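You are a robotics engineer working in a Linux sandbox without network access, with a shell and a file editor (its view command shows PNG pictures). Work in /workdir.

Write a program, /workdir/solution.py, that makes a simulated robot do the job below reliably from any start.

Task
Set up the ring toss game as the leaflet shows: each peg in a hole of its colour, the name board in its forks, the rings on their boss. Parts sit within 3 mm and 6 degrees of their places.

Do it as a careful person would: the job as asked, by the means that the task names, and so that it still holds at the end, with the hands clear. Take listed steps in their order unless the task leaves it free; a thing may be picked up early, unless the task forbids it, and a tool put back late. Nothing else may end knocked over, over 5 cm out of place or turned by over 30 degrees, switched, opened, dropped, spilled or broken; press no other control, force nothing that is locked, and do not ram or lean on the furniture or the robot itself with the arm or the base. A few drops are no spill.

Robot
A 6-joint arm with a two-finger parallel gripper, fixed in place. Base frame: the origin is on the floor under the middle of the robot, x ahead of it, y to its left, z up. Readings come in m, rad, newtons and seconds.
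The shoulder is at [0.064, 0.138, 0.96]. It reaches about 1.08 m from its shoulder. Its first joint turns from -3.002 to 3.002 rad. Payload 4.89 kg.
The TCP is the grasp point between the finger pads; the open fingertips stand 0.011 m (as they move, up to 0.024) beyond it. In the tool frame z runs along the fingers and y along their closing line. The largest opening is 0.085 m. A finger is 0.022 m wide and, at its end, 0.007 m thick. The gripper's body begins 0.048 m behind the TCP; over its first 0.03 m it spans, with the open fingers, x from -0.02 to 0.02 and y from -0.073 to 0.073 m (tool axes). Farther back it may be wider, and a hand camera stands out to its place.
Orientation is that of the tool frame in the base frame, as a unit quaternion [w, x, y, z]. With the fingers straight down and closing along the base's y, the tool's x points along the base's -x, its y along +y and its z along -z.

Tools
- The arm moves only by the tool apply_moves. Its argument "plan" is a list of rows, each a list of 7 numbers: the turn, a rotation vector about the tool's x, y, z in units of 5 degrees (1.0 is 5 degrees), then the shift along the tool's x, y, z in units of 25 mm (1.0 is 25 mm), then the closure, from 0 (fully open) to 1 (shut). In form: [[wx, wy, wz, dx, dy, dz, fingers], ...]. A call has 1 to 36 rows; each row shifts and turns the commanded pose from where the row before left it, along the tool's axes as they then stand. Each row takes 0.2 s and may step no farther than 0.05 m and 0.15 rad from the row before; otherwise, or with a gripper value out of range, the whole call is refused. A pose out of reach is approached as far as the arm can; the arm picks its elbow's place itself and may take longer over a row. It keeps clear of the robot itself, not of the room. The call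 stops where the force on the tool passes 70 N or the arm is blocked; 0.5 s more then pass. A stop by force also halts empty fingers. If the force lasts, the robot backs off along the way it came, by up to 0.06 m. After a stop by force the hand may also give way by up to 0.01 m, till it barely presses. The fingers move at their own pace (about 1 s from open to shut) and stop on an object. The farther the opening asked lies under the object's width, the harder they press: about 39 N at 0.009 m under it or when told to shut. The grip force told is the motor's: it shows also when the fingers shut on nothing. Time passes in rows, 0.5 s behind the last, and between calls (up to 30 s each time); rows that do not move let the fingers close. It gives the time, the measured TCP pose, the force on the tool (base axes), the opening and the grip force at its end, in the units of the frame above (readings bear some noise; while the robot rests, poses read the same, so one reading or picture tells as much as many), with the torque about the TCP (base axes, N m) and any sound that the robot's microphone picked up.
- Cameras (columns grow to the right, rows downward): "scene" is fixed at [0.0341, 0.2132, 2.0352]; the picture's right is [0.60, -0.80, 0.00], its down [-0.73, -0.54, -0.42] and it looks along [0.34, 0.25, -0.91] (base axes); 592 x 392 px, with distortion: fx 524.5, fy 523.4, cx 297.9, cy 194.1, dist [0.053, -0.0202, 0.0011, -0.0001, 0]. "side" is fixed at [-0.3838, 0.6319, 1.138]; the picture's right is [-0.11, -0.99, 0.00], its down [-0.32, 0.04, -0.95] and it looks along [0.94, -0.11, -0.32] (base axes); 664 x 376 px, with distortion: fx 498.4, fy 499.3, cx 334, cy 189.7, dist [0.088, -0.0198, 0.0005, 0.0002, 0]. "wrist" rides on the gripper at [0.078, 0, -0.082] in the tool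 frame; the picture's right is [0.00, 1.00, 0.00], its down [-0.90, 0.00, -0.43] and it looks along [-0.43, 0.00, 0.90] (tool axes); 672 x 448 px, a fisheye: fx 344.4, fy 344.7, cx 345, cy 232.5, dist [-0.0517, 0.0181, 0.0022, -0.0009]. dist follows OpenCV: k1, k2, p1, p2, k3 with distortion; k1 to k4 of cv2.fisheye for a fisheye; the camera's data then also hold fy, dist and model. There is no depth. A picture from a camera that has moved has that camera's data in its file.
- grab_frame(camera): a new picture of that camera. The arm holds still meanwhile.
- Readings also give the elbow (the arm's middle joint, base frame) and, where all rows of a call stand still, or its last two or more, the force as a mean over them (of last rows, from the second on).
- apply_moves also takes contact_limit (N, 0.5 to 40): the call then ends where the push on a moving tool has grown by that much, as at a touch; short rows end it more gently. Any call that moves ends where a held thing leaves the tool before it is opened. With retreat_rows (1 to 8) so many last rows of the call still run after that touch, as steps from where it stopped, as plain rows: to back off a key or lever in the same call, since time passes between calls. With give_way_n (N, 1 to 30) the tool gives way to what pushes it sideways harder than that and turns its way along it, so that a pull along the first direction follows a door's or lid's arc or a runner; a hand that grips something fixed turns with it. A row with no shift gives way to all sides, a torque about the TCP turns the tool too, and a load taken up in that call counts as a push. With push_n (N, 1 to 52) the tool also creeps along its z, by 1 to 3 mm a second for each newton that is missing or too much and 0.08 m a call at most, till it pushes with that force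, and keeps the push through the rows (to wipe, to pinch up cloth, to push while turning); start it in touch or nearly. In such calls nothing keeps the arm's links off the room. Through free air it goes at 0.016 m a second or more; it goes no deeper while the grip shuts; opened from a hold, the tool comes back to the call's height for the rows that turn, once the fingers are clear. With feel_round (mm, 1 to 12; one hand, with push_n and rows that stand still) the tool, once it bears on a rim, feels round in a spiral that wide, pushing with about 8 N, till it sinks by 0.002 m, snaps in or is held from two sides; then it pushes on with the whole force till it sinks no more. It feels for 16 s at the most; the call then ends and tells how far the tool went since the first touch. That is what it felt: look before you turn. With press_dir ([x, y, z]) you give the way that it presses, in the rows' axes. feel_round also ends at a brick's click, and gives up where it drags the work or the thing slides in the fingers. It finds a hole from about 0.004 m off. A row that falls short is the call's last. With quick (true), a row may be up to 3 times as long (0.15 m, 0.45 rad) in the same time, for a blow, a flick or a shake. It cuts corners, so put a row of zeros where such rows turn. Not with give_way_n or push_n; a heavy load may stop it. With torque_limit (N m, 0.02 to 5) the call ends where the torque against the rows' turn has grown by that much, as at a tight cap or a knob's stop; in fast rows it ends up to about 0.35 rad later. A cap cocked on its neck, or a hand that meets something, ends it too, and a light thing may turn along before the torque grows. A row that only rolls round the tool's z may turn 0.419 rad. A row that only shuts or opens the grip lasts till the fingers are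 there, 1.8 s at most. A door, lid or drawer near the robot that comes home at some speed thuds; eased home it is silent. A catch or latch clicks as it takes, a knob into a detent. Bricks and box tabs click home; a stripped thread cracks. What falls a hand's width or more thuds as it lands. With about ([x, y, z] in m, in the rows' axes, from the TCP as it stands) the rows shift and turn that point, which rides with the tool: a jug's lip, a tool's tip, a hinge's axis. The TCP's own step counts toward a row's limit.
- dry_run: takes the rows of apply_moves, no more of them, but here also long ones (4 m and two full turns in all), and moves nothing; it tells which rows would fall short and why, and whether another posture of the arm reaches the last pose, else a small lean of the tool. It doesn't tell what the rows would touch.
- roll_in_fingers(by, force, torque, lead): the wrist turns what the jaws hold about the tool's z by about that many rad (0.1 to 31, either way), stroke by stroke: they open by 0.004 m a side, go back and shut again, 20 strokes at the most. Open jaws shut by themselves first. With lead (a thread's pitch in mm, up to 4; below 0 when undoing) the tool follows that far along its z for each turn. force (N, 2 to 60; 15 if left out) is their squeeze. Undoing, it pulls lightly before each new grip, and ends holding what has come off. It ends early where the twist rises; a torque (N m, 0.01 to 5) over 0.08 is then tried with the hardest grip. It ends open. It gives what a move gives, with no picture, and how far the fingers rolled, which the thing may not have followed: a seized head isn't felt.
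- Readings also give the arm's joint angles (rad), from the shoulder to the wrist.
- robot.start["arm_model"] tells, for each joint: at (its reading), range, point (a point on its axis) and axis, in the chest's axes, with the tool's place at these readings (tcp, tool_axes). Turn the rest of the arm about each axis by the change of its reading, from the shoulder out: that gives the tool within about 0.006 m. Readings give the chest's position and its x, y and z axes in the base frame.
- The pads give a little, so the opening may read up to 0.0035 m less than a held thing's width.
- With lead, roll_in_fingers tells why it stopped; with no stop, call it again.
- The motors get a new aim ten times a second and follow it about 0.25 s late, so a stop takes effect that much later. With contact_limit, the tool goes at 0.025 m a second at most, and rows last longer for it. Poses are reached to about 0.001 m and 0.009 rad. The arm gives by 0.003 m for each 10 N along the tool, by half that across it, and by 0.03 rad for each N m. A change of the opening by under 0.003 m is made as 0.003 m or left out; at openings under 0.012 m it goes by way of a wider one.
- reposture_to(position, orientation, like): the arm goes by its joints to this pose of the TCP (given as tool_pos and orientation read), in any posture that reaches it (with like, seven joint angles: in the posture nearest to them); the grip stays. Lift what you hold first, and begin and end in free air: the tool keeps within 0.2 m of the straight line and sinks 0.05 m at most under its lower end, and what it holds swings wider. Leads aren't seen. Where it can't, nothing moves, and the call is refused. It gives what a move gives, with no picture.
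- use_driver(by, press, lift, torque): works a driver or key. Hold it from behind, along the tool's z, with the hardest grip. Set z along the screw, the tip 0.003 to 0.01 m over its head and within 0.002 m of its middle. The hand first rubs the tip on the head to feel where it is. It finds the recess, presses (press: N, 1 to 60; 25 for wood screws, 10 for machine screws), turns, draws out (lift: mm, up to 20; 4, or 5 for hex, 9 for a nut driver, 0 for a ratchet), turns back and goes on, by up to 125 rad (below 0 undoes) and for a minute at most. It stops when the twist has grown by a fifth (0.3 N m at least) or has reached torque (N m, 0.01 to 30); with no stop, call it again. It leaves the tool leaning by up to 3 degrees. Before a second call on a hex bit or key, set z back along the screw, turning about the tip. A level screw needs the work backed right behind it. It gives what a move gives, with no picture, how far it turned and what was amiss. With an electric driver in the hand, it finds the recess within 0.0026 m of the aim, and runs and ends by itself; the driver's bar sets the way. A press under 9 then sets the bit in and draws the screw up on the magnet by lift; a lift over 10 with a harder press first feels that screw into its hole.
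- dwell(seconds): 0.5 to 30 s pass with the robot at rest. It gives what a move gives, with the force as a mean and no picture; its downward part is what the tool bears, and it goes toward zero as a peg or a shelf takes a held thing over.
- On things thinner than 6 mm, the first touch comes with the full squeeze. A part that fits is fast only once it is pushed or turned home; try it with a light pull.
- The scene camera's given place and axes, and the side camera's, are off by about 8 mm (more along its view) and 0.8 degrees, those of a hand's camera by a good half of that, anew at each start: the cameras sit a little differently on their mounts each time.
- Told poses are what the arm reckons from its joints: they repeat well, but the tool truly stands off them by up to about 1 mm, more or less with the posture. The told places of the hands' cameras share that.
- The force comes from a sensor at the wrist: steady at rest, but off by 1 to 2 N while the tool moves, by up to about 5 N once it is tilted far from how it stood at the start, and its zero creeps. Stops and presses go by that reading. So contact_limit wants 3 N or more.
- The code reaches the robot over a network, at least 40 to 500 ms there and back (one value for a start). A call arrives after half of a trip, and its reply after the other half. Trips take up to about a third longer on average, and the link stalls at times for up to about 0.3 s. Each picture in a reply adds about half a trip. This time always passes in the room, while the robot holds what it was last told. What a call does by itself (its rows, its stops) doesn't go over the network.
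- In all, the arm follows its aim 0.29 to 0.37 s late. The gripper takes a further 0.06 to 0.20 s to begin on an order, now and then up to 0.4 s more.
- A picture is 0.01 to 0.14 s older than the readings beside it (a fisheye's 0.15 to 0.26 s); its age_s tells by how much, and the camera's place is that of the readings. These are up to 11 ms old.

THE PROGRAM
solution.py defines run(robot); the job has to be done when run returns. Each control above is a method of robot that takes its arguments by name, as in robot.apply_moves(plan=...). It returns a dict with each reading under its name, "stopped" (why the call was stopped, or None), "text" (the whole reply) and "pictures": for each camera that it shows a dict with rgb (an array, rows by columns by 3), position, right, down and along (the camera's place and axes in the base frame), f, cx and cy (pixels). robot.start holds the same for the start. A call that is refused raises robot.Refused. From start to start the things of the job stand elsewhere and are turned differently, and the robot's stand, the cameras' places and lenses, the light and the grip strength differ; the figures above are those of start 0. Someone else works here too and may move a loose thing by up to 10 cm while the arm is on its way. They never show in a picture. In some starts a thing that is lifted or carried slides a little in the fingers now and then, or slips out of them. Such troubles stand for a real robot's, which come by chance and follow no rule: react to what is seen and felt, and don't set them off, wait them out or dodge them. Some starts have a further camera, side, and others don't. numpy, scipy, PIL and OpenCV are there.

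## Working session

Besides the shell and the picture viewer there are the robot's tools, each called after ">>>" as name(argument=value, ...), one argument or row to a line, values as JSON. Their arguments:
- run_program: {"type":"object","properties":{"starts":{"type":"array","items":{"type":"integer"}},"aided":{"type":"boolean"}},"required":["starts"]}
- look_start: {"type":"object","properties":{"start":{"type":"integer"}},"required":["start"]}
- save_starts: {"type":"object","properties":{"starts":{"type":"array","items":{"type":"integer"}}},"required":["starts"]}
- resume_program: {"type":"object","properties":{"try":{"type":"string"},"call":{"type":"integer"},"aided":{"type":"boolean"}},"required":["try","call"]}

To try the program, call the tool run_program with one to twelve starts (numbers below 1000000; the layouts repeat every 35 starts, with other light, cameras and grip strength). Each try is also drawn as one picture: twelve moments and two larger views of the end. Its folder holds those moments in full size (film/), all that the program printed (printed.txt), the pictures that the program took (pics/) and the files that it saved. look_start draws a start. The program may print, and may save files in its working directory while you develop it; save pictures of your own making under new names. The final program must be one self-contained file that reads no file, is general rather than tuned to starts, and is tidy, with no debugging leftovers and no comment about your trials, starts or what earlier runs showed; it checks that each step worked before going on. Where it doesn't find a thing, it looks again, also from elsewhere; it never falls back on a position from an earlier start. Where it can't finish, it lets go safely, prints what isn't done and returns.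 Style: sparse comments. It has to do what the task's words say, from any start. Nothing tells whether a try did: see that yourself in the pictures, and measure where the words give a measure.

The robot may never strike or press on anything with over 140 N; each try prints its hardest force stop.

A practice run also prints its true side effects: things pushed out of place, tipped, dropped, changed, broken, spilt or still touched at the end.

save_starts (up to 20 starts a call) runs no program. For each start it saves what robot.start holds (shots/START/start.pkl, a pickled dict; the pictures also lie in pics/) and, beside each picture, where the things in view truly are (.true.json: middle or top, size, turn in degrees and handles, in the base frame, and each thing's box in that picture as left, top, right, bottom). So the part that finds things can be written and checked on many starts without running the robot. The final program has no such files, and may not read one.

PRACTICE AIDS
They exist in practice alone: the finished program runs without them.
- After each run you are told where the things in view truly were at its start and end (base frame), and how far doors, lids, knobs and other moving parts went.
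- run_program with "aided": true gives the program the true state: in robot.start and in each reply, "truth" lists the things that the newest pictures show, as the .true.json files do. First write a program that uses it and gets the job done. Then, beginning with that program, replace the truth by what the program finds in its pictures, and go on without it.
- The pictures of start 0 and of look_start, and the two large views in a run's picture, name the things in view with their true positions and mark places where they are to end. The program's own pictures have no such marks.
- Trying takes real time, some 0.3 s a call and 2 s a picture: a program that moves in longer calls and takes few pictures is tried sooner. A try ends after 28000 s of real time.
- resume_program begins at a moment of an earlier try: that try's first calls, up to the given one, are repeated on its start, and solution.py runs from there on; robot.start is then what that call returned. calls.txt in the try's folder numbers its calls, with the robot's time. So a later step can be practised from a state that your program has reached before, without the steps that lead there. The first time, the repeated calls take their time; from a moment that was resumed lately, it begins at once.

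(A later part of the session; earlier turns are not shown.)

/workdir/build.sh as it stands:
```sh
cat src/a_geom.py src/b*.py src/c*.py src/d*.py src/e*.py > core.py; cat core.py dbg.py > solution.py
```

```bash
cd /workdir && cat src/b3_fit.py src/b4_find.py
```

```text
# ---------------------------------------------------------------- fitting outlines

def outline(view, shape, T, spacing):
    """Points on the shape's outline (own frame), their outward normals in the picture, and their colours."""
    hulls, shape = [], aspect(shape, T, view.eye)
    for _, vertices in shape.pieces:
        pixels = view.project(carry(T, vertices))
        order = cv2.convexHull(pixels.astype(np.float32), returnPoints=False)[:, 0]
        hulls.append((vertices[order], pixels[order]))
    points, normals, colours = [], [], []
    for (colour, _), (vertices, pixels) in zip(shape.pieces, hulls):
        run = np.r_[0, np.cumsum(np.linalg.norm(np.roll(pixels, -1, 0) - pixels, axis=1))]
        at = np.arange(spacing / 2, run[-1], spacing)
        i = np.searchsorted(run, at) - 1
        along = np.roll(vertices, -1, 0)[i] - vertices[i]
        p = vertices[i] + along * ((at - run[i]) / (run[i + 1] - run[i]))[:, None]
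        uv = view.project(carry(T, p))
        tangent = unit(view.project(carry(T, p + 1e-4 * unit(along))) - uv)
        n = np.c_[tangent[:, 1], -tangent[:, 0]]
        keep = np.ones(len(p), bool)
        for _, other in hulls:
            if other is not pixels and shape is not BOARD:
                side = unit(np.roll(other, -1, 0) - other)
                offset = (uv + 2 * n)[:, None] - other
                keep &= (offset[..., 0] * side[:, 1] - offset[..., 1] * side[:, 0]).max(1) > 0
        points.append(p[keep])
        normals.append(n[keep])
        colours += [colour] * keep.sum()
    return np.vstack(points), np.vstack(normals), np.array(colours)


def edge_strength(view, colour, line):
    """Along each line of half-pixel steps, how strongly the colour ends there."""
    level = view.sample(view.map("contrast", colour), line)
    paint = view.sample(view.map("paint", colour), line)
    drop = level[:, 4:-6] - level[:, 6:-4]
    within, beyond = np.maximum(paint[:, :-10], paint[:, 2:-8]), np.minimum(paint[:, 10:], paint[:, 8:-2])
    return drop, drop * (within > 0.4) * ((beyond < 0.6) | (colour not in VIVID)) * (drop > 3)


class Edges:
    """The colour edges that one view shows near a shape's outline."""

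    def __init__(self, view, shape, T, reach, others=(), spacing=3.0):
        self.view = view
        points, normals, colours = outline(view, shape, T, spacing)
        seen = view.sees(carry(T, points), others, None if shape is BOARD else shape.colour)
        points, normals, colours = points[seen], normals[seen], colours[seen]
        pixels = view.project(carry(T, points))
        steps = np.arange(-reach - 3, reach + 3.1, 0.5)
        offsets = np.full(len(points), np.nan)
        for colour in set(colours):
            rows = np.flatnonzero(colours == colour)
            drop, strength = edge_strength(view, colour, pixels[rows, None] + steps[:, None] * normals[rows, None])
            peak = (drop[:, 1:-1] >= drop[:, :-2]) & (drop[:, 1:-1] > drop[:, 2:])
            rating = strength[:, 1:-1] * peak / (1 + (steps[6:-6] / reach) ** 2)
            best, row = rating.argmax(1), np.arange(len(rows))
            a, b, c = (drop[row, best + i] for i in range(3))
            fine = 0.25 * (a - c) / np.minimum(a - 2 * b + c, -1e-6)
            offsets[rows] = np.where(rating[row, best] > 0, steps[6 + best] + fine, np.nan)
        found = np.isfinite(offsets)
        self.expected = len(points)
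        self.points, self.normals, self.offsets = points[found], normals[found], offsets[found]
        self.pixels = pixels[found] + self.offsets[:, None] * self.normals

    def misses(self, T):
        return ((self.view.project(carry(T, self.points)) - self.pixels) * self.normals).sum(1)


FREE = (0, 1, 2, 3, 4, 5)
UPRIGHT = (0, 1, 2, 5)
SLIDING = (0, 1, 5)
BETWEEN_PADS = (0, 2, 4)


def nudge(T, pivot, motion):
    """T shifted and turned about a point of its own, along the base axes."""
    centre = carry(T, pivot)
    return shift(*centre + motion[:3]) @ turn(*motion[3:]) @ shift(*-centre) @ T


def solve(residuals, count, scale, damping, rounds=6):
    """Robust damped Gauss-Newton from zero."""
    x = np.zeros(count)
    for _ in range(rounds):
        r = residuals(x)
        J = np.stack([(residuals(x + 1e-5 * e) - r) / 1e-5 for e in np.eye(count)], 1)
        w = 1 / (1 + (r / scale) ** 2)
        x -= np.linalg.solve((J.T * w) @ J + np.diag(damping), (J.T * w) @ r + damping * x)
    return x


def fit(views, shape, T, free=FREE, others=(), reaches=(6, 3, 2), stiffness=1.0):
    """Moves the shape till its outline lies on the edges that the views show."""
    pivot = np.vstack([v for _, v in shape.pieces]).mean(0)
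    basis = np.eye(6)[:, list(free)]
    damping = stiffness * np.array([1e5, 1e5, 1e5, 1e2, 1e2, 1e2])[list(free)]
    for reach in reaches:
        found = [e for e in (Edges(v, shape, T, reach, others) for v in views) if len(e.points) > 3]
        if not found:
            break

        def residuals(x):
            moved = nudge(T, pivot, basis @ x)
            return np.concatenate([e.misses(moved) for e in found])

        T = nudge(T, pivot, basis @ solve(residuals, len(free), reach / 3, damping, 3))
    return T


def agreement(views, shape, T, others=(), tolerance=1.2):
    """For each view, how many outline points it should show and how well edges back them."""
    found = [Edges(v, shape, T, max(3, 1.5 * tolerance - 1), others) for v in views]
    backed = [np.exp(-0.5 * (e.offsets / tolerance) ** 2).sum() for e in found]
    return np.array([e.expected for e in found]), np.array(backed)


def quality(views, shape, T, others=(), tolerance=1.2):
    expected, backed = agreement(views, shape, T, others, tolerance)
    return backed.sum() / (expected.sum() + 10)


# ---------------------------------------------------------------- finding the board

def search_board(view, heights, around, span):
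    """The board's pose that best matches the coloured discs, and about how many of them it matches."""
    cell = 5 * MM
    axis = np.arange(-span, span, cell)
    r = np.hypot(*np.mgrid[-7:8, -7:8]) * cell / MM
    disc, halo = (r > 8) & (r < 19), (r > 26) & (r < 34)
    kernel = (disc / disc.sum() - halo / halo.sum()).astype(np.float32)
    best = (0.0, None)
    for z in heights:
        grid = np.stack(np.meshgrid(around[0] + axis, around[1] + axis, [z + BOARD_TOP]), -1)[:, :, 0]
        pixels = view.project(grid)
        maps = {c: np.pad(np.maximum(cv2.filter2D(view.sample(view.map("paint", c), pixels), -1, kernel), 0), 32)
                for c in PEGS}
        if sum(m.max() for m in maps.values()) * 3 < best[0]:
            continue
        for yaw in np.radians(np.arange(0, 360, 3)):
            cells = np.rint(carry(turn(z=yaw), [(x, y, 0) for _, x, y in HOLES]) * MM / cell).astype(int) + 32
            total = sum(maps[c][v:v + len(axis), u:u + len(axis)] for (c, _, _), (u, v, _) in zip(HOLES, cells))
            v, u = np.unravel_index(total.argmax(), total.shape)
            if total[v, u] > best[0]:
                best = (total[v, u], shift(*grid[v, u, :2], z) @ turn(z=yaw))
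    return best


def calibrate(sightings, board):
    """The wrist camera's error of place and the board's pose, from the discs' edges in several views."""
    def unpack(x):
        return shift(*x[:3]) @ turn(*x[3:6]), nudge(board, np.zeros(3), np.r_[x[6:9], 0, 0, x[9]])

    def residuals(x):
        mount, T = unpack(x)
        for edges in sightings:
            edges.view.remount(mount)
        return np.concatenate([edges.misses(T) + x[10] for edges in sightings])

    x = solve(residuals, 11, 3.0, np.r_[[1e4] * 3, [1e4] * 3, [1.0] * 5], 10)
    return (*unpack(x), np.percentile(np.abs(residuals(x)), 85))


# ---------------------------------------------------------------- finding the rack, tray, leaflet and name board

def border_contrast(views, face, colour, poses):
    """From 0 to 1 for each pose, how well the face's border parts this colour from what lies round it."""
    inside, outside = (np.einsum("nij,pj->npi", poses[:, :3, :3], np.vstack([face.border(d * MM) for d in insets]))
                       + poses[:, None, :3, 3] for insets in ((3, 9), (-6, -16)))
    total, count = np.zeros(len(poses)), np.full(len(poses), 0.5 * inside.shape[1] * len(views))
    for view in views:
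        a, b = view.project(inside), view.project(outside)
        seen = view.sees(inside.reshape(-1, 3)).reshape(a.shape[:2]) & view.inside(b)
        seen &= view.sample(view.map("painted"), b) < 0.5
        step = view.sample(view.map("contrast", colour), a) - view.sample(view.map("contrast", colour), b)
        total += (seen * np.clip(step / 15, 0, 1) * view.sample(view.map("paint", colour), a)).sum(1)
        count += seen.sum(1)
    return total / count


def hunt(views, face, colour, guess, spread, count=2000):
    """The pose with the best border contrast, within a spread of shifts and turns along the face's axes."""
    random, spread, middle = np.random.default_rng(0), np.array(spread, float), guess @ face.centre

    def moved(motions):
        steps = np.tile(np.eye(4), (len(motions), 1, 1))
        steps[:, :3, :3], steps[:, :3, 3] = Rotation.from_rotvec(motions[:, 3:]).as_matrix(), motions[:, :3]
        return middle @ steps @ invert(face.centre)

    motions = random.uniform(-1, 1, (count, 6)) * spread
    for scale in (0.2, 0.1, 0.06, 0.035, 0.02, 0.01):
        best = motions[np.argsort(-border_contrast(views, face, colour, moved(motions)))[:25]]
        motions = np.vstack([best, np.repeat(best, 12, 0) + random.normal(size=(300, 6)) * spread * scale])
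    return moved(best)[0]


def best_sign(views, guess, table, others):
    """The name board's pose near the guess, whether it stands, hangs askew or has toppled."""
    level = shift(*carry(guess, (0, 0, 0.03))[:2], table) @ turn(z=heading(guess))
    side, top = SIGN_SIDES[0].face, SIGN.core[0]
    standing = hunt(views, SIGN.face, "white", lift(level, 0.03), (0.1, 0.06, 0.035, 0, 0.4, 0.2), 8000)
    lying = hunt(views, side, "white", lift(level, 0.02) @ invert(side.centre), (0.1, 0.07, 0.02, 0.8, 0.2, 0.4), 8000)
    ways = []
    for T in (guess, standing, lying, lying @ side.centre @ turn(z=np.pi) @ invert(side.centre)):
        T = fit(views, SIGN, T, FREE, others, (8, 5, 3, 2))
        if abs(T[2, 2]) > 0.7:
            pitch = -np.arcsin(T[2, 0]) * (abs(T[2, 0]) > 0.04)
            T = shift(*carry(T, top)) @ turn(z=heading(T)) @ turn(y=pitch) @ shift(*-top)
            T = fit(views, SIGN, T, UPRIGHT, others, (3, 2))
        ways.append(T)

    def rating(T):
        face = aspect(SIGN, T, T[:3, 3] + UP).face
        return quality(views, SIGN, T, others) + border_contrast(views, face, "white", T[None])[0]

    return max(ways, key=rating)


# ---------------------------------------------------------------- finding pegs, forks and rings

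def solidity(views, shape, points, others):
    """From 0 to 1, how well each point fits the inside of such a part in all views."""
    yes, count = np.zeros(len(points)), np.full(len(points), 0.7)
    for view in views:
        pixels = view.project(points)
        radius = shape.girth * view.focal[0] / np.linalg.norm(points - view.eye, axis=1)
        depth = np.minimum(view.sample(view.map("depth", shape.colour), pixels) / (0.8 * radius), 1)
        covered = (depth == 0) & (view.sample(view.map("painted"), pixels) > 0.5)
        tells = view.sees(points, others, shape.colour) & ~covered
        yes += tells * depth
        count += tells * np.where(depth > 0, 1, 2)
    return yes / count


def seeds(views, shape, spot, others):
    """Points round a spot on the table that may lie inside a part of this shape."""
    points = [np.zeros((0, 3))]
    heights = spot[2] + np.arange(shape.girth, 0.1, 3 * MM)
    for view in views:
        depth = view.map("depth", shape.colour)
        v, u = np.nonzero((depth > 2) & (depth >= cv2.dilate(depth, np.ones((3, 3))) - 0.6))
        if len(u):
            rays = view.rays(np.c_[u, v][::len(u) // 1200 + 1])
            rays = rays[rays[:, 2] < -0.35]
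            points.append((view.eye + rays * ((heights[:, None] - view.eye[2]) / rays[:, 2])[..., None]).reshape(-1, 3))
    points = np.vstack(points)
    points = points[np.linalg.norm((points - spot)[:, :2], axis=1) < 0.2]
    points = points[np.unique(np.rint(points / (3 * MM)), axis=0, return_index=True)[1]]
    rating = solidity(views, shape, points, others)
    order = np.argsort(-rating)[:2000]
    return points[order[rating[order] > 0.4]]


def attitudes(shape):
    around = np.radians(np.arange(0, 360, 15))
    if shape is RING:
        return [turn(z=a) @ turn(x=x, y=y) for a in around for x, y in ((0, 0), (0.35, 0), (-0.35, 0), (0, 0.35))]
    return [np.eye(4)] + [turn(z=a) @ turn(y=np.radians(t)) for t in (20, 40, 55, 72, 90) for a in around]


def guesses(views, shape, spot, others):
    """Rough poses of parts that the views show and the others don't explain, the likeliest first."""
    points, turns = seeds(views, shape, spot, others), attitudes(shape)
    if not len(points):
        return
    cores = points[:, None, None] + [carry(R, shape.core - shape.core[0]) for R in turns]
    keys = np.rint(cores.reshape(-1, 3) / (2 * MM)).astype(np.int64) @ (1, 1 << 20, 1 << 40)
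    cells, index = np.unique(keys, return_index=True, return_inverse=True)[1:]
    values = solidity(views, shape, cores.reshape(-1, 3)[cells], others)[index].reshape(cores.shape[:3])
    rating = (2 * values.mean(2) + values.min(2)) / 3 * (cores[..., 2].min(2) > spot[2] + 2 * MM)
    rating[:, 0] *= 1.08
    while rating.max() > 0.25:
        i, j = np.unravel_index(rating.argmax(), rating.shape)
        T = shift(*points[i]) @ turns[j] @ shift(*-shape.core[0])
        yield T
        rating[(shape.solids[0].at(T).gap(cores.reshape(-1, 3)).reshape(values.shape) < 3 * MM).all(2)] = 0


def tenon_evidence(views, T, others):
    """How clearly the views show both sides of a tenon where this pose has it."""
    total, count = 0.0, 1.0
    axis = carry(T, [(0, 0, z * MM) for z in (3, 5, 7, 9)])
    for view in views:
        if view.sees(axis, others).all():
            side = np.cross(T[:3, 2], unit(axis[1] - view.eye))
            weight = np.linalg.norm(side) ** 2
            across = np.array([-8, -7, -3, -2, 2, 3, 7, 8])[:, None] * MM * unit(side)
            grey = np.log(view.sample(view.rgb, view.project(axis[:, None] + across)).mean((0, 2)) + 10)
            out_a, in_a, in_b, out_b = grey.reshape(4, 2).mean(1)
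            total += weight * np.clip(min(abs(in_a - out_a), abs(in_b - out_b)) / 0.15, 0, 1)
            count += weight
    return total / count


def slot_evidence(views, T, others):
    """How much the fork's slot differs from the faces beside it."""
    faces = [((s, 0, 0), [(10 * s, 0, z) for z in (57, 62, 67)], [(10 * s, 0, z) for z in (35, 40, 45)])
             for s in (1, -1)]
    faces.append(((0, 0, 1), [(x, 0, 75) for x in (-3, 0, 3)], [(0, y, 75) for y in (-8.5, 8.5)]))
    total, count = 0.0, 1.0
    for view, (normal, slot, face) in itertools.product(views, faces):
        slot, face = carry(T, np.array(slot) * MM), carry(T, np.array(face) * MM)
        facing = unit(view.eye - slot[1]) @ T[:3, :3] @ normal
        if facing > 0.25 and view.sees(np.vstack([slot, face]), others).all():
            inner, outer = (view.sample(view.rgb, view.project(p))[:, 1].mean() + 5 for p in (slot, face))
            total += facing * np.clip(abs(np.log(outer / inner)) / 0.4, 0, 1)
            count += facing
    return total / count


def merit(views, shape, T, others):
    value = quality(views, shape, T, others, 0.6)
    if shape is FORK:
        value += 0.15 * slot_evidence(views, T, others)
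    if shape.length:
        value += 0.2 * (tenon_evidence(views, T, others) if lean(T) > 0.5 else 0.5) + 0.1 * T[2, 2]
    return value


def flipped(shape, T):
    return T @ shift(z=TENON + shape.length) @ turn(x=np.pi)


def squared(shape, T):
    """The pose set upright or lying level where it nearly is; a round part's y-axis is made level."""
    pivot, axis = shape.core.mean(0) * (0, 0, 1), T[:3, 2]
    if lean(T) < 0.09:
        return shift(*carry(T, pivot)) @ turn(z=heading(T)) @ shift(*-pivot)
    flat = abs(axis[2]) < 0.12
    axis = unit(axis * (1, 1, not flat))
    y = unit(np.cross(UP, axis))
    out = frame(carry(T, pivot), np.c_[np.cross(y, axis), y, axis]) @ shift(*-pivot)
    if shape is FORK:
        roll = heading(invert(out) @ T)
        out = out @ turn(z=roll - wrap(roll, np.pi / 2) * (flat or abs(wrap(roll, np.pi / 2)) < 0.15))
    return out


def refine(views, shape, T, others):
    for reaches in ((6, 3), (3,)):
        T = squared(shape, fit(views, shape, T, FREE, others, reaches))
    return fit(views, shape, T, UPRIGHT, others, (2,))


def best_variant(views, shape, T, others):
    """Tries the ways round that look alike from afar."""
    ways = [T]
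    if shape.length and lean(T) > 0.5:
        ways.append(flipped(shape, T))
    if shape.length and 0.09 < lean(T) < 0.8:
        ways.append(shift(*carry(T, shape.core[0]) - shape.core[0]))
    if shape is FORK:
        ways = [way @ turn(z=a) for way in ways for a in np.arange(0, np.pi, np.pi / (2 if lean(way) > 0.5 else 4))]
    ways = [refine(views, shape, way, others) for way in ways]
    return max(ways, key=lambda way: merit(views, shape, way, others))


def painted_share(views, points, colour, others):
    """How many looks at the points show this colour, and how many show no paint at all."""
    yes = no = 0.0
    for view in views:
        pixels = view.project(points[view.sees(points, others, colour)])
        values = view.sample(view.map("patch", colour), pixels)
        yes, no = yes + values.sum(), no + ((1 - values) * (view.sample(view.map("painted"), pixels) < 0.5)).sum()
    return yes, no


def backed_by(views, shape, T, others):
    expected, backed = agreement(views, shape, T, others)
    yes, no = painted_share(views, carry(T, aspect(shape, T, T[:3, 3] + UP).core), shape.colour, others)
    showing = (backed > np.maximum(0.35 * expected, 8)).sum()
    return backed.sum() > 0.5 * expected.sum() and showing >= min(2, len(views)) and yes >= 1.5 * no


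def silhouette(view, pieces):
    mask = np.zeros(view.rgb.shape[:2], np.uint8)
    for vertices in pieces:
        cv2.fillConvexPoly(mask, cv2.convexHull(np.rint(view.project(vertices)).astype(np.int32)), 1)
    return mask


def in_hand(view, shape, tool, held, others):
    """The part's pose in the tool frame, after it may have slid down or swung between the pads."""
    alike = [s.corners() for s in others if s.colour == shape.colour and view.sees(s.centre[None, :3, 3])[0]]
    patch, lit = view.map("patch", shape.colour), ramp(view.map("hsv")[..., 2], 0.15, 0.3)
    votes = (patch * (1 - silhouette(view, alike)) - (1 - patch) * lit) * (shape is not SIGN)
    view = view.seen_from(tool)
    aside = shift(y=np.clip((fit([view], shape, held, (1,), (), (5, 3)) - held)[1, 3], -MM, MM))

    def measure(T):
        mask = silhouette(view, [carry(aside @ T, vertices) for _, vertices in shape.pieces])
        (expected,), (backed,) = agreement([view], shape, aside @ T, (), 1.5)
        return np.array([(mask * votes).sum(), backed - 0.35 * expected]), np.array([mask.sum(), expected])

    def rate(T):
        return (measure(T)[0] / scale).sum()

    scale = measure(held)[1] + 1
    down = unit(-tool[2, :3] * (1, 0, 1) + (0, 0, 0.01))
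    slid = max((shift(*down * s * MM) @ held for s in np.arange(-6, 44, 1.5)), key=rate)
    if rate(slid) < rate(held) + 0.17:
        slid = held
    pivot = shift(z=finger_reach(2 * shape.girth) - 12 * MM)
    swings = (pivot @ turn(y=a) @ invert(pivot) @ T for T in (slid, held) for a in np.arange(-0.9, 0.92, 0.04))
    swung = max(swings, key=rate)
    return swung if rate(swung) > rate(slid) + 0.25 else slid
```

```bash
cd /workdir && cat src/b5_world.py dbg.py drop.py mc.py ed.py; cat rp.py
```

```text
# ---------------------------------------------------------------- what is where

class Thing:
    def __init__(self, shape, pose):
        self.shape, self.pose = shape, pose

    @property
    def middle(self):
        return carry(self.pose, self.shape.solids[0].centre[:3, 3])


class World:
    def __init__(self, board):
        self.fixtures = {BOARD: board, LEAFLET: board @ BEHIND_BOARD}
        self.located = set()
        self.parts = []
        self.last_seen = board[:3, 3]

    @property
    def board(self):
        return self.fixtures[BOARD]

    @property
    def table(self):
        return self.board[2, 3]

    def solids(self, *skip):
        things = [part for part in self.parts if part not in skip]
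        things += [Thing(shape, pose) for shape, pose in self.fixtures.items() if shape not in skip]
        return [TABLE.at(self.board)] + [solid for thing in things for solid in thing.shape.at(thing.pose)]

    def sits_at(self, part, place):
        error = invert(self.board @ place) @ part.pose
        turned = part.shape in (FORK, SIGN) and abs(wrap(heading(error), np.pi)) > 0.12
        return np.hypot(*error[:2, 3]) < 5 * MM and abs(error[2, 3]) < 3.5 * MM and lean(error) < 0.1 and not turned

    def placed(self, part):
        return any(self.sits_at(part, place) for place in part.shape.places)

    def of(self, shape):
        return [part for part in self.parts if part.shape is shape]

    def missing(self):
        return sum(len(shape.places) for shape in STEPS) - len(self.parts)

    def on_board(self, part):
        return (np.abs(carry(invert(self.board), part.middle))[:2] < BOARD.solids[0].half[:2]).all()

    def vacancies(self, shape):
        return [self.board @ place for place in shape.places
                if not any(self.sits_at(part, place) for part in self.of(shape))]

    def settled(self, shape, T, others):
        """The pose raised or lowered a little onto what is under it; None where it floats or sinks in."""
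        skin = carry(T, shape.skin)
        body = skin[shape.skin[:, 2] > TENON - MM] if shape.length else skin
        if 0.1 < lean(T) and abs(T[2, 2]) > 0.01:
            return T if gaps(body, others).min() > -4 * MM and gaps(skin, others).min() < 4 * MM else None
        for points in (body, skin) if lean(T) < 0.1 else (skin,):
            down = np.tile(-UP, (len(points), 1))
            drops = np.min([solid.entry(points + 6 * MM * UP, down) for solid in others], 0) - 6 * MM
            drop = drops[drops > -5 * MM].min(initial=1)
            if abs(drop) < 5 * MM and np.mean(drops < -5 * MM) < 0.2:
                return lift(T, -drop)
        return None

    def move_board(self, pose):
        motion = pose @ invert(self.board)
        for part in [part for part in self.parts if self.placed(part)]:
            part.pose = motion @ part.pose
        self.fixtures[BOARD] = pose

    def track_board(self, views, closely):
        """Follows the board; tells whether it had been moved."""
        others = self.solids(BOARD) + BOARD.at(self.board)[1:3]
        expected, backed = agreement(views, BOARD, self.board, others, 2.5)
        moved, T = backed.sum() < 0.3 * expected.sum(), self.board
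        if expected.sum() < 100 or not (moved or closely):
            return False
        if moved:
            score, T = max((search_board(v, [self.table], T[:2, 3], 0.35) for v in views), key=lambda found: found[0])
            if score < 1.5:
                return False
            T, others = fit(views, BOARD, T, SLIDING, (), (12, 6), 0.01), ()
        T = fit(views, BOARD, T, SLIDING, others, (4, 2), 30)
        if quality(views, BOARD, T, others) < 0.4:
            return False
        self.move_board(T)
        return moved

    def track_fixture(self, shape, views, spot):
        others, face = self.solids(shape)[1:], shape.solids[0]

        def rating(T):
            expected, backed = agreement(views, shape, T, others, 2.5)
            yes, no = painted_share(views, carry(T, face.border(7 * MM)), shape.colour, others)
            return min((backed.sum() + 20) / (expected.sum() + 50), (yes + 2) / (yes + no + 4)), expected.sum()

        guess = self.fixtures.get(shape, shift(*spot[:2], self.table) @ turn(z=heading(self.board)))
        views = [v for v in views if face.at(guess).gap(v.eye[None])[0] < 0.4]
        if not views or face.at(guess).gap(spot[None])[0] > 0.2:
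            return
        before, evidence = rating(guess) if shape in self.located else (0, np.inf)
        if before > 0.45 or evidence < 200:
            return
        T = hunt(views, face, shape.colour, guess, (0.13, 0.13, 0, 0, 0, 0.35))
        T = fit(views, shape, T, SLIDING, others, (8, 4, 2))
        after, evidence = rating(T)
        if after > max(0.5, before + 0.15) and evidence > 200:
            self.fixtures[shape] = T
            self.located.add(shape)

    def fitted(self, views, shape, guess, others):
        """The pose near the guess that the views back, or None."""
        views = views_of(views, carry(guess, shape.core[0]))
        if len(views) < 2:
            return None
        if shape is SIGN:
            T = best_sign(views, guess, self.table, others)
            return T if backed_by(views, SIGN, T, others) else None
        T = best_variant(views, shape, guess, others)
        return self.settled(shape, T, others) if backed_by(views, shape, T, others) else None

    def find(self, views, shape, spot):
        others, found = self.solids(), []
        if shape is SIGN:
            rough = [self.fixtures[base] @ place for base, place in ((BOARD, SIGN.places[0]), (TRAY, CLIPS))
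                     if base in self.fixtures] + [shift(*spot) @ turn(z=heading(self.board))]
        else:
            rough = itertools.islice(guesses(views, shape, np.r_[spot[:2], self.table], others), 6)
            rough = itertools.chain(rough, self.vacancies(shape)[:shape is RING])
        for guess in rough:
            T = self.fitted(views, shape, guess, others)
            if T is not None:
                found.append((quality(views, shape, T, others), T))
                if found[-1][0] > 0.75:
                    break
        return max(found, key=lambda entry: entry[0])[1] if found else None

    def refit(self, views, part):
        others = self.solids(part)
        expected, backed = (values.sum() for values in agreement(views, part.shape, part.pose, others))
        before = backed / (expected + 10)
        if self.placed(part) and before > 0.55:
            return
        T = self.fitted(views, part.shape, part.pose, others)
        if T is None:
            if expected > 200 and before < 0.2:
                self.forget(part)
        elif not self.placed(part) or quality(views, part.shape, T, others) > before + 0.25:
            part.pose = T

    def forget(self, part):
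        self.parts.remove(part)
        self.last_seen = part.middle

    def update(self, views, spot, radius):
        """Brings what lies round the spot in line with the views."""
        self.track_board(views, np.linalg.norm((spot - self.board[:3, 3])[:2]) < 0.12)
        for shape in (RACK, TRAY, LEAFLET):
            self.track_fixture(shape, views, spot)
        for part in list(self.parts):
            near, core = views_of(views, part.middle), aspect(part.shape, part.pose, part.middle + UP).core
            yes, no = painted_share(near, carry(part.pose, core), part.shape.colour, self.solids(part))
            if no > max(yes, 3) and len(near) > 1:
                self.forget(part)
        for shape in STEPS:
            while len(self.of(shape)) < len(shape.places) and (T := self.find(views, shape, spot)) is not None:
                self.parts.append(Thing(shape, T))
        for part in list(self.parts):
            if np.linalg.norm((part.middle - spot)[:2]) < radius:
                self.refit(views, part)


def views_of(views, point):
    return [v for v in views if np.linalg.norm(v.eye - point) < 0.45 and v.sees(point[None])[0]]




import pickle, time
class DEBUG:
    log=[]; lines=[]
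    @staticmethod
    def start(job):
        DEBUG.job=job; DEBUG.t0=time.time(); r=job.robot; grab=r.grab_frame
        def g(**k):
            o=grab(**k); p=dict(o['pictures'][k['camera']]); p['rgb']=cv2.imencode('.png',np.ascontiguousarray(p['rgb']))[1]
            w=job.world
            DEBUG.log.append(dict(pic=p,tool=job.arm.pose,width=job.arm.width,truth=o.get('truth'),mount=job.mount,t=job.arm.reading['time_s'],
              held=job.held and (job.held.shape.name,job.grasp.pose), fix=w and {k.name:v for k,v in w.fixtures.items()},loc=w and [k.name for k in w.located],parts=w and [(q.shape.name,q.pose) for q in w.parts]))
            return o
        class R:
            start=r.start; apply_moves=r.apply_moves; grab_frame=staticmethod(g); Refused=r.Refused
        job.robot=R
    @staticmethod
    def end():
        pickle.dump(DEBUG.log,open('log.pkl','wb'))
        print('real %.0fs cpu %.0fs pics %d'%(time.time()-DEBUG.t0,time.process_time(),len(DEBUG.log)))
_print=print
def say(*a):
    f=lambda x:('%.1f'%x if abs(x)>=3 else '%.2f'%x) if isinstance(x,(float,np.floating)) else '['+' '.join(map(f,x))+']' if isinstance(x,(np.ndarray,list)) else str(x)
    with open('trace.txt','a') as o: o.write('%d #%d '%(DEBUG.job.arm.reading['time_s'],len(DEBUG.log))+' '.join(map(f,a))+'\n')
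def print(*a):
    say('>>',*a); _print(*a)
_run=run
def run(robot):
    try: _run(robot)
    except Exception:
        DEBUG.end(); raise


class Done(Exception): pass
DROP=dict(n=0)
_follow=Arm.follow
def follow(self,path,step=0.04,**o):
    job=DEBUG.job
    if job.held and job.held.shape is SIGN and len(path)>3 and not DROP['n']:
        DROP['n']=1
        seed=int(abs(job.world.board[0,3])*1e7); f=np.random.default_rng(seed).uniform(0.05,0.95)
        rows,T=[],self.aim
        for goal in path[:max(1,int(f*len(path)))+1]:
            for pose in between(T,goal,step,0.13):
                m,T=invert(T)@pose,pose
                rows.append([*np.degrees(rotvec(m))/5,*m[:3,3]/0.025,1.0])
        for r in rows[-2:]: r[6]=0.8
        self.send(rows+[[0]*6+[0.8]]*2); self.send([[0]*6+[1.0]]); self.resync()
        say('DROPPED at',f,carry(invert(job.world.board),self.pose[:3,3])/MM)
        return None
    return _follow(self,path,step,**o)
Arm.follow=follow
_step=Job.step
def step(self,shape):
    if shape not in (FORK,SIGN): raise Done
    return _step(self,shape)
Job.step=step
_search=Job.search
def search(self,done):
    if DROP['n'] and COLLECT:
        n=[0]
        def d():
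            n[0]+=1
            if n[0]==3: raise Done
        return _search(self,d)
    return _search(self,done)
Job.search=search
_run2=_run
def run(robot):
    try: _run2(robot)
    except Done: DEBUG.end()
    except Exception:
        DEBUG.end(); raise
from dry import *
rng=np.random.default_rng(int(sys.argv[1])); t0=time.time(); bad=0; n=0; ims=[]
while time.time()-t0<float(sys.argv[2]):
    s=rng.choice([5,11,14,16,32,12,28]); W=build(s,rng); k=rng.choice([0,0,2,2,2,3,4,5]); sh=STEPS[k]
    for q in STEPS[:k]:
        for p,pl in zip(W.of(q),q.places): p.pose=W.board@pl
    ps=W.of(sh); j=rng.integers(len(ps))
    for p,pl in zip(ps[:j],sh.places): p.pose=W.board@pl
    part=ps[j]; src=part.middle; dst=(W.board@sh.places[j])[:3,3]; oth=W.solids(part)
    for _ in range(200):
        c=src+(dst-src)*rng.random()+rng.normal(size=3)*0.03
        T=shift(*c[:2],1.0)@turn(z=rng.random()*6.28)@(turn(y=np.pi/2)@turn(z=rng.integers(2)*np.pi/2)@shift(z=-sh.length/2) if sh.length else np.eye(4))
        sk=carry(T,sh.skin); d=np.min([o.entry(sk,np.tile(-UP,(len(sk),1))) for o in oth],0); T=lift(T,-d.min())
        if (d<d.min()+0.001).sum()>0.9*(sk[:,2]<sk[:,2].min()+0.001).sum() and T[2,3]<W.table+0.04: break
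    if sh.length and rng.random()<0.5:   # rolled till it meets something
        d=np.cross(T[:3,2],UP)*rng.choice([-1,1])*0.002; up=[o for o in oth if o.centre[2,3]+o.half[2]>T[2,3]]
        for _ in range(30):
            U=shift(*d)@T
            if gaps(carry(U,sh.skin),up).min()<0 or gaps(carry(U,[[0,0,sh.length/2]]),oth).min()>sh.girth+0.002: break
            T=U
    part.pose=T; J=Dry(W,tr.start(s)); core.print=lambda m:J.out.append(m); n+=1; t=time.time()
    for p in ps[j+1:]:
        if sh is not RING and rng.random()<1: p.pose=W.board@sh.places[ps.index(p)]
    try:
        for _ in range(6):
            if not W.placed(part): J.fetch(part)
        if 'DRAG' in J.out: print('  ok' if W.placed(part) else '  no',sh.name,bf(W,T@shift(z=sh.length/2)),J.out,'%.0fs'%(time.time()-t),flush=True)
        assert W.placed(part)
    except (Trouble,AssertionError) as e:
        bad+=1; print(s,sh.name,bf(W,T@shift(z=sh.length/2)),e,J.out,'%.0fs'%(time.time()-t),flush=True)
print(bad,'of',n)
def sub(path,old,new):
    p='src/'+path+'.py'; s=open(p).read(); assert s.count(old)==1,(s.count(old),old); open(p,'w').write(s.replace(old,new))
def span(path,a,b,new):
    p='src/'+path+'.py'; s=open(p).read(); i=s.index(a); j=s.index(b,i) if b else len(s); open(p,'w').write(s[:i]+new+s[j:])
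import pickle,glob,sys
from core import *
import core, tr
core.say=lambda *a:None
SH={s.name:s for s in STEPS+[BOARD,RACK,TRAY,LEAFLET]}
def load(run):
    d=glob.glob('runs/'+run+'*')[0]
    return pickle.load(open(d+'/log.pkl','rb')), int(d.split('start')[1])
def world(e):
    w=World(e['fix']['board']); w.fixtures={SH[k]:v for k,v in e['fix'].items()}; w.located={SH[k] for k in e['loc']}
    w.parts=[Thing(SH[n],T) for n,T in e['parts']]; return w
def view(e):
    p=dict(e['pic']); p['rgb']=cv2.imdecode(p['rgb'],1)
    return View(p,e['mount'],[s.at(e['tool']) for s in finger_solids(e['width'])])
def planner(e,s):
    return Planner(Kinematics(tr.start(s%35)),world(e))
def bf(w,T):
    E=invert(w.board)@T; return 'xyz %s axis %s'%(np.round(E[:3,3]*1000,1),np.round(E[:3,2],2))
def sheet(ims,n=3,k=1.0,out='v/a.png'):
    ims=[cv2.resize(np.clip(i,0,255).astype(np.uint8),None,fx=k,fy=k,interpolation=cv2.INTER_AREA) for i in ims]
    while len(ims)%n: ims.append(ims[0]*0)
    cv2.imwrite(out,np.vstack([np.hstack(ims[i:i+n]) for i in range(0,len(ims),n)]))
def show(L,idx,n=3,k=0.66):
    ims=[]
    for i in idx:
        im=np.ascontiguousarray(view(L[i]).rgb[...,::-1]).astype(np.uint8); cv2.putText(im,'%d t%d'%(i,L[i]['t']),(5,25),0,0.8,(255,255,255),2); ims.append(im)
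    sheet(ims,n,k)
def changes(L,name,a=0,b=None):
    last=set()
    for i,e in list(enumerate(L))[a:b]:
        if not e['fix']: continue
        B=invert(e['fix']['board']); t={(tuple(np.rint(carry(B,x['centre'])*1000).astype(int).tolist()),x['tilt']) for x in e['truth'] or [] if name in x['name']}
        new=[x for x in t if not any(np.abs(np.subtract(x[0],y[0])).max()<3 and abs(x[1]-y[1])<3 for y in last)]
        if new: print(i,int(e['t']),name,new)
        last=t
```

```bash
cd /workdir && sh build.sh && cat drop.py >> solution.py && echo "COLLECT=False" >> solution.py && python -c "import ast;ast.parse(open('solution.py').read())" && cat dry.py && grep -n "reposture" dbg.py src/*.py
```

```text
from rp import *
import t11, time
def build(s,rng):
    W=t11.world(s)
    for x in tr.truth(s):
        sh=[k for k in STEPS if k.name in x['name']]
        if not sh or not x['tilt'] or 'toss' in x['name']: continue
        sh=sh[0]; opts=[]
        for a in np.radians(np.arange(0,360,5)):
            T=shift(*x['centre'])@turn(z=a)@turn(y=np.radians(x['tilt']))@shift(z=-sh.length/2)
            g=gaps(carry(T,sh.skin),W.solids()[1:]); g=g[g>-1].min()
            opts.append((abs(g) if x['tilt']<85 else max(0,-g-0.0005)+rng.random()*1e-5,a,T))
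        W.parts.append(Thing(sh,min(opts,key=lambda o:o[0])[2]))
    return W
class FakeArm(Arm):
    def __init__(s,robot):
        s.robot=robot; s.reading=dict(robot.start); s.model=Kinematics(robot.start); s.closure=0; s.aim=Arm.pose.fget(s); s.w=0.085; s.rows=0; s.want=0; s.reading['wrist_force']=0; s.low=1
    pose=property(lambda s:s.aim); width=property(lambda s:s.w)
    def follow(s,path,step=0.04,**o):
        for g in path:
            s.rows+=len(between(s.aim,g,step,min(0.13,6*step))); s.aim=g
            q=s.model.solve(g,0.2)
            if q is None: print('  UNREACHABLE',g[:3,3])
            else: r=np.array(s.reading['joint angles']); r[s.model.joints]=q; s.reading['joint angles']=r
        s.rows+=5
    def reposture(s,g): s.aim=g; s.reading['stopped']=None
    def grip(s,o): s.w=o if o else s.want
class Dry(Job):
    def __init__(s,W,st):
        class Rb: start=st
        Job.__init__(s,Rb); s.arm=FakeArm(Rb); s.world=W; s.planner=Planner(s.arm.model,W); s.out=[]; s.last_seen=W.board[:3,3]
        pick=s.planner.pick
        def p(part):
            r=pick(part)
            if not r: s.out.append('DRAG'); return None
            g,t=r; s.arm.want=g.width; s.out.append('%s%s %d'%(part.shape.name[:3],'' if lean(part.pose)<.1 else '(t%d%s)'%(np.degrees(lean(part.pose)),' ends' if g.width>.03 else ''),round(np.degrees(np.pi-lean(t.tool))))); return g,t
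        s.planner.pick=p
    def snap(s): return None
    def confirm(s,p): pass
    def look(s,spot,count,radius):
        n=len(s.views(spot,count,0.2+radius/2))
        if n<count: s.out.append('VIEWS %d/%d'%(n,count))
    def inspect(s): return None
    def lower(s,goal,past=0): s.move([goal],0.004); return 0
    def seat(s,target,kind):
        s.out[-1]+='/%d%s'%(round(np.degrees(np.pi-lean(target@s.grasp.pose))),'' if kind=='place' else ' '+kind); return Job.seat(s,target,kind)
core.agreement=lambda *a:([100],[100])
World.track_board=lambda *a:False
if __name__=='__main__':
  for a in sys.argv[1:]:
    s=int(a); t=time.time(); J=Dry(build(s%35,np.random.default_rng(s)),tr.start(s%35)); core.print=lambda m:J.out.append(m)
    for sh in STEPS:
        if len(J.world.of(sh))<len(sh.places): sh_places=sh.places; sh.places=sh.places; J.out.append('missing '+sh.name); continue
        J.step(sh)
    print(s,'%ds rows %d'%(time.time()-t,J.arm.rows),J.undone(),' | '.join(o for o in J.out if not o.endswith(' 0/0')),flush=True)
src/c_arm.py:128:    def reposture(self, goal):
src/c_arm.py:132:        self.reading = self.robot.reposture_to(position=goal[:3, 3].tolist(), like=like.tolist(),
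src/e_job.py:128:        self.arm.reposture(level if sideways(goal) else down)
```

>>> run_program(
  starts=[18,31,5,17,29,25],
  aided=true,
)

```text
start 18: the program ran to its end; ended at 448 s after 161 calls; force stops 0; side effects: none; picture: runs/017_start18/film.png
truly, at the start (base frame, m): ring toss board middle [0.367, 0.566, 0.754], turned -44.0 degrees; yellow peg middle [0.219, 0.75, 0.768], turned -45.0 degrees; blue peg middle [0.254, 0.785, 0.775], turned -45.0 degrees; red peg middle [0.238, 0.686, 0.742], turned -128.0 degrees; red peg middle [0.284, 0.759, 0.752], turned -30.0 degrees; yellow peg middle [0.184, 0.785, 0.768], turned -45.0 degrees; blue peg middle [0.219, 0.82, 0.775], turned -45.0 degrees; blue peg middle [0.184, 0.856, 0.775], turned -45.0 degrees; red peg middle [0.113, 0.697, 0.728], turned 125.0 degrees; yellow peg middle [0.148, 0.82, 0.768], turned -45.0 degrees; green fork post middle [0.562, 0.438, 0.765], turned 108.0 degrees; green fork post middle [0.65, 0.34, 0.766], turned -45.0 degrees; name board middle [0.668, 0.428, 0.758], turned -45.0 degrees; orange ring middle [0.505, 0.382, 0.734], turned -45.0 degrees; orange ring middle [0.564, 0.323, 0.734], turned -45.0 degrees; orange ring middle [0.622, 0.265, 0.734], turned -45.0 degrees
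truly, at the end (base frame, m): ring toss board middle [0.367, 0.566, 0.754], turned -44.0 degrees; yellow peg middle [0.219, 0.75, 0.768], turned -45.0 degrees; blue peg middle [0.254, 0.785, 0.775], turned -45.0 degrees; red peg middle [0.238, 0.686, 0.742], turned -128.0 degrees; red peg middle [0.284, 0.759, 0.752], turned -30.0 degrees; yellow peg middle [0.184, 0.785, 0.768], turned -45.0 degrees; blue peg middle [0.219, 0.82, 0.775], turned -45.0 degrees; blue peg middle [0.184, 0.856, 0.775], turned -45.0 degrees; red peg middle [0.113, 0.697, 0.728], turned 125.0 degrees; yellow peg middle [0.148, 0.82, 0.768], turned -45.0 degrees; green fork post middle [0.476, 0.615, 0.767], turned 137.0 degrees; green fork post middle [0.36, 0.726, 0.767], turned -43.0 degrees; name board middle [0.308, 0.553, 0.748], turned -133.0 degrees; orange ring middle [0.505, 0.382, 0.734], turned -45.0 degrees; orange ring middle [0.564, 0.324, 0.734], turned -45.0 degrees; orange ring middle [0.622, 0.265, 0.734], turned -45.0 degrees
Trying again: a name board slipped out of the fingers.
Trying again: a name board slipped out of the fingers.
Stopping: it found no way there; nothing moved.
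Not done: name board, blue peg, yellow peg, red peg, ring.
real 462s cpu 46s pics 55

start 31: the program ran to its end; ended at 684 s after 227 calls; force stops 0; side effects: none; picture: runs/017_start31/film.png
truly, at the start (base frame, m): ring toss board middle [0.389, 0.599, 0.754], turned -48.0 degrees; yellow peg middle [0.254, 0.785, 0.768], turned -45.0 degrees; blue peg middle [0.29, 0.82, 0.775], turned -45.0 degrees; red peg middle [0.238, 0.691, 0.746], turned 53.0 degrees; red peg middle [0.282, 0.734, 0.744], turned 112.0 degrees; yellow peg middle [0.219, 0.82, 0.768], turned -45.0 degrees; blue peg middle [0.254, 0.856, 0.775], turned -45.0 degrees; blue peg middle [0.219, 0.891, 0.775], turned -45.0 degrees; red peg middle [0.184, 0.785, 0.76], turned 63.0 degrees; yellow peg middle [0.184, 0.856, 0.768], turned -45.0 degrees; green fork post middle [0.578, 0.487, 0.739], turned -168.0 degrees; green fork post middle [0.686, 0.375, 0.766], turned -45.0 degrees; name board middle [0.703, 0.463, 0.758], turned -45.0 degrees; orange ring middle [0.54, 0.417, 0.734], turned -45.0 degrees; orange ring middle [0.599, 0.359, 0.734], turned -45.0 degrees; orange ring middle [0.658, 0.3, 0.734], turned -45.0 degrees
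truly, at the end (base frame, m): ring toss board middle [0.389, 0.599, 0.754], turned -48.0 degrees; yellow peg middle [0.254, 0.785, 0.768], turned -45.0 degrees; blue peg middle [0.29, 0.82, 0.775], turned -45.0 degrees; red peg middle [0.238, 0.691, 0.746], turned 53.0 degrees; red peg middle [0.282, 0.734, 0.744], turned 112.0 degrees; yellow peg middle [0.219, 0.82, 0.768], turned -45.0 degrees; blue peg middle [0.254, 0.856, 0.775], turned -45.0 degrees; blue peg middle [0.219, 0.891, 0.775], turned -45.0 degrees; red peg middle [0.184, 0.785, 0.76], turned 63.0 degrees; yellow peg middle [0.184, 0.856, 0.768], turned -45.0 degrees; green fork post middle [0.395, 0.76, 0.767], turned 132.0 degrees; green fork post middle [0.502, 0.64, 0.767], turned -48.0 degrees; name board middle [0.359, 0.619, 0.748], turned -138.0 degrees; orange ring middle [0.54, 0.417, 0.734], turned -45.0 degrees; orange ring middle [0.599, 0.359, 0.734], turned -45.0 degrees; orange ring middle [0.658, 0.3, 0.734], turned -45.0 degrees
Trying again: a name board slipped out of the fingers.
Stopping: it found no way there; nothing moved.
Not done: name board, blue peg, yellow peg, red peg, ring.
real 701s cpu 63s pics 80

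start 5: the program ran to its end; ended at 334 s after 139 calls; force stops 0; side effects: none; picture: runs/017_start5/film.png
truly, at the start (base frame, m): ring toss board middle [0.297, 0.569, 0.754], turned -47.0 degrees; yellow peg middle [0.148, 0.75, 0.768], turned -45.0 degrees; blue peg middle [0.184, 0.785, 0.775], turned -45.0 degrees; red peg middle [0.129, 0.897, 0.752], turned 63.0 degrees; red peg middle [0.078, 0.75, 0.76], turned -45.0 degrees; yellow peg middle [0.113, 0.785, 0.768], turned -45.0 degrees; blue peg middle [0.148, 0.82, 0.775], turned -45.0 degrees; blue peg middle [0.113, 0.856, 0.775], turned -45.0 degrees; red peg middle [0.102, 0.67, 0.752], turned 8.0 degrees; yellow peg middle [0.078, 0.82, 0.768], turned -45.0 degrees; green fork post middle [0.509, 0.41, 0.766], turned -45.0 degrees; green fork post middle [0.58, 0.339, 0.766], turned -45.0 degrees; name board middle [0.598, 0.428, 0.758], turned -45.0 degrees; orange ring middle [0.434, 0.382, 0.734], turned -45.0 degrees; orange ring middle [0.493, 0.323, 0.734], turned -45.0 degrees; orange ring middle [0.552, 0.264, 0.734], turned -45.0 degrees
truly, at the end (base frame, m): ring toss board middle [0.297, 0.569, 0.754], turned -47.0 degrees; yellow peg middle [0.148, 0.75, 0.768], turned -45.0 degrees; blue peg middle [0.184, 0.785, 0.775], turned -45.0 degrees; red peg middle [0.129, 0.897, 0.752], turned 63.0 degrees; red peg middle [0.078, 0.75, 0.76], turned -45.0 degrees; yellow peg middle [0.113, 0.785, 0.768], turned -45.0 degrees; blue peg middle [0.148, 0.82, 0.775], turned -45.0 degrees; blue peg middle [0.113, 0.856, 0.775], turned -45.0 degrees; red peg middle [0.102, 0.67, 0.752], turned 8.0 degrees; yellow peg middle [0.078, 0.82, 0.768], turned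 -45.0 degrees; green fork post middle [0.409, 0.612, 0.767], turned -47.0 degrees; green fork post middle [0.3, 0.729, 0.767], turned -47.0 degrees; name board middle [0.355, 0.67, 0.798], turned -47.0 degrees; orange ring middle [0.435, 0.382, 0.734], turned -45.0 degrees; orange ring middle [0.493, 0.324, 0.734], turned -45.0 degrees; orange ring middle [0.552, 0.265, 0.734], turned -45.0 degrees
Trying again: a name board slipped out of the fingers.
real 356s cpu 37s pics 48

start 17: the program ran to its end; ended at 473 s after 172 calls; force stops 0; side effects: none; picture: runs/017_start17/film.png
truly, at the start (base frame, m): ring toss board middle [0.431, 0.573, 0.754], turned -45.0 degrees; yellow peg middle [0.29, 0.75, 0.768], turned -45.0 degrees; blue peg middle [0.325, 0.785, 0.775], turned -45.0 degrees; red peg middle [0.35, 0.86, 0.728], turned -48.0 degrees; red peg middle [0.219, 0.75, 0.76], turned -45.0 degrees; yellow peg middle [0.254, 0.785, 0.768], turned -45.0 degrees; blue peg middle [0.29, 0.82, 0.775], turned -45.0 degrees; blue peg middle [0.254, 0.856, 0.775], turned -45.0 degrees; red peg middle [0.31, 0.714, 0.752], turned 78.0 degrees; yellow peg middle [0.219, 0.82, 0.768], turned -45.0 degrees; green fork post middle [0.624, 0.443, 0.765], turned -28.0 degrees; green fork post middle [0.721, 0.34, 0.766], turned -45.0 degrees; name board middle [0.739, 0.428, 0.758], turned -45.0 degrees; orange ring middle [0.576, 0.382, 0.734], turned -45.0 degrees; orange ring middle [0.634, 0.323, 0.734], turned -45.0 degrees; orange ring middle [0.693, 0.265, 0.734], turned -45.0 degrees
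truly, at the end (base frame, m): ring toss board middle [0.431, 0.573, 0.754], turned -45.0 degrees; yellow peg middle [0.29, 0.75, 0.768], turned -45.0 degrees; blue peg middle [0.325, 0.785, 0.775], turned -45.0 degrees; red peg middle [0.35, 0.86, 0.728], turned -48.0 degrees; red peg middle [0.219, 0.75, 0.76], turned -45.0 degrees; yellow peg middle [0.254, 0.785, 0.768], turned -45.0 degrees; blue peg middle [0.29, 0.82, 0.775], turned -45.0 degrees; blue peg middle [0.254, 0.856, 0.775], turned -45.0 degrees; red peg middle [0.31, 0.714, 0.752], turned 78.0 degrees; yellow peg middle [0.219, 0.82, 0.768], turned -45.0 degrees; green fork post middle [0.542, 0.62, 0.767], turned -45.0 degrees; green fork post middle [0.429, 0.733, 0.767], turned -45.0 degrees; name board middle [0.486, 0.676, 0.798], turned -45.0 degrees; orange ring middle [0.576, 0.382, 0.734], turned -45.0 degrees; orange ring middle [0.634, 0.323, 0.734], turned -45.0 degrees; orange ring middle [0.693, 0.265, 0.734], turned -45.0 degrees
Trying again: a name board slipped out of the fingers.
real 447s cpu 48s pics 66

start 29: the program ran to its end; ended at 393 s after 141 calls; force stops 0; side effects: none; picture: runs/017_start29/film.png
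truly, at the start (base frame, m): ring toss board middle [0.502, 0.562, 0.754], turned -43.0 degrees; yellow peg middle [0.36, 0.75, 0.768], turned -45.0 degrees; blue peg middle [0.396, 0.785, 0.775], turned -45.0 degrees; red peg middle [0.247, 0.834, 0.752], turned -118.0 degrees; red peg middle [0.415, 0.723, 0.743], turned 18.0 degrees; yellow peg middle [0.325, 0.785, 0.768], turned -45.0 degrees; blue peg middle [0.36, 0.82, 0.775], turned -45.0 degrees; blue peg middle [0.325, 0.856, 0.775], turned -45.0 degrees; red peg middle [0.331, 0.906, 0.752], turned 106.0 degrees; yellow peg middle [0.29, 0.82, 0.768], turned -45.0 degrees; green fork post middle [0.68, 0.44, 0.739], turned 97.0 degrees; green fork post middle [0.792, 0.34, 0.766], turned -45.0 degrees; name board middle [0.81, 0.428, 0.758], turned -45.0 degrees; orange ring middle [0.644, 0.379, 0.734], turned -44.0 degrees; orange ring middle [0.705, 0.323, 0.734], turned -45.0 degrees; orange ring middle [0.764, 0.265, 0.734], turned -45.0 degrees
truly, at the end (base frame, m): ring toss board middle [0.502, 0.562, 0.754], turned -43.0 degrees; yellow peg middle [0.36, 0.75, 0.768], turned -45.0 degrees; blue peg middle [0.396, 0.785, 0.775], turned -45.0 degrees; red peg middle [0.247, 0.834, 0.752], turned -118.0 degrees; red peg middle [0.415, 0.723, 0.743], turned 18.0 degrees; yellow peg middle [0.325, 0.785, 0.768], turned -45.0 degrees; blue peg middle [0.36, 0.82, 0.775], turned -45.0 degrees; blue peg middle [0.325, 0.856, 0.775], turned -45.0 degrees; red peg middle [0.331, 0.906, 0.752], turned 106.0 degrees; yellow peg middle [0.29, 0.82, 0.768], turned -45.0 degrees; green fork post middle [0.496, 0.723, 0.767], turned -43.0 degrees; green fork post middle [0.612, 0.613, 0.767], turned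 -43.0 degrees; name board middle [0.554, 0.667, 0.798], turned -43.0 degrees; orange ring middle [0.644, 0.379, 0.734], turned -44.0 degrees; orange ring middle [0.705, 0.323, 0.734], turned -45.0 degrees; orange ring middle [0.764, 0.265, 0.734], turned -45.0 degrees
Trying again: a name board slipped out of the fingers.
real 403s cpu 39s pics 52

start 25: the program ran to its end; ended at 371 s after 147 calls; force stops 0; side effects: none; picture: runs/017_start25/film.png
truly, at the start (base frame, m): ring toss board middle [0.319, 0.592, 0.754], turned -40.0 degrees; yellow peg middle [0.184, 0.785, 0.768], turned -45.0 degrees; blue peg middle [0.219, 0.82, 0.775], turned -45.0 degrees; red peg middle [0.05, 0.891, 0.728], turned -128.0 degrees; red peg middle [0.113, 0.785, 0.76], turned -45.0 degrees; yellow peg middle [0.148, 0.82, 0.768], turned -45.0 degrees; blue peg middle [0.184, 0.856, 0.775], turned -45.0 degrees; blue peg middle [0.148, 0.891, 0.775], turned -45.0 degrees; red peg middle [0.022, 0.787, 0.728], turned -55.0 degrees; yellow peg middle [0.113, 0.856, 0.768], turned -45.0 degrees; green fork post middle [0.454, 0.343, 0.757], turned 137.0 degrees; green fork post middle [0.615, 0.375, 0.766], turned -45.0 degrees; name board middle [0.633, 0.463, 0.758], turned -45.0 degrees; orange ring middle [0.47, 0.417, 0.734], turned -45.0 degrees; orange ring middle [0.528, 0.359, 0.734], turned -45.0 degrees; orange ring middle [0.587, 0.3, 0.734], turned -45.0 degrees
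truly, at the end (base frame, m): ring toss board middle [0.319, 0.592, 0.754], turned -40.0 degrees; yellow peg middle [0.184, 0.785, 0.768], turned -45.0 degrees; blue peg middle [0.219, 0.82, 0.775], turned -45.0 degrees; red peg middle [0.05, 0.891, 0.728], turned -128.0 degrees; red peg middle [0.113, 0.785, 0.76], turned -45.0 degrees; yellow peg middle [0.148, 0.82, 0.768], turned -45.0 degrees; blue peg middle [0.184, 0.856, 0.775], turned -45.0 degrees; blue peg middle [0.148, 0.891, 0.775], turned -45.0 degrees; red peg middle [0.022, 0.787, 0.728], turned -55.0 degrees; yellow peg middle [0.113, 0.856, 0.768], turned -45.0 degrees; green fork post middle [0.426, 0.649, 0.767], turned 140.0 degrees; green fork post middle [0.303, 0.751, 0.767], turned -40.0 degrees; name board middle [0.416, 0.544, 0.748], turned -41.0 degrees; orange ring middle [0.47, 0.417, 0.734], turned -45.0 degrees; orange ring middle [0.528, 0.358, 0.734], turned -45.0 degrees; orange ring middle [0.587, 0.3, 0.734], turned -45.0 degrees
Trying again: a name board slipped out of the fingers.
Trying again: a name board was moved.
Stopping: it found no way there; nothing moved.
Not done: name board, blue peg, yellow peg, red peg, ring.
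real 393s cpu 44s pics 52
```

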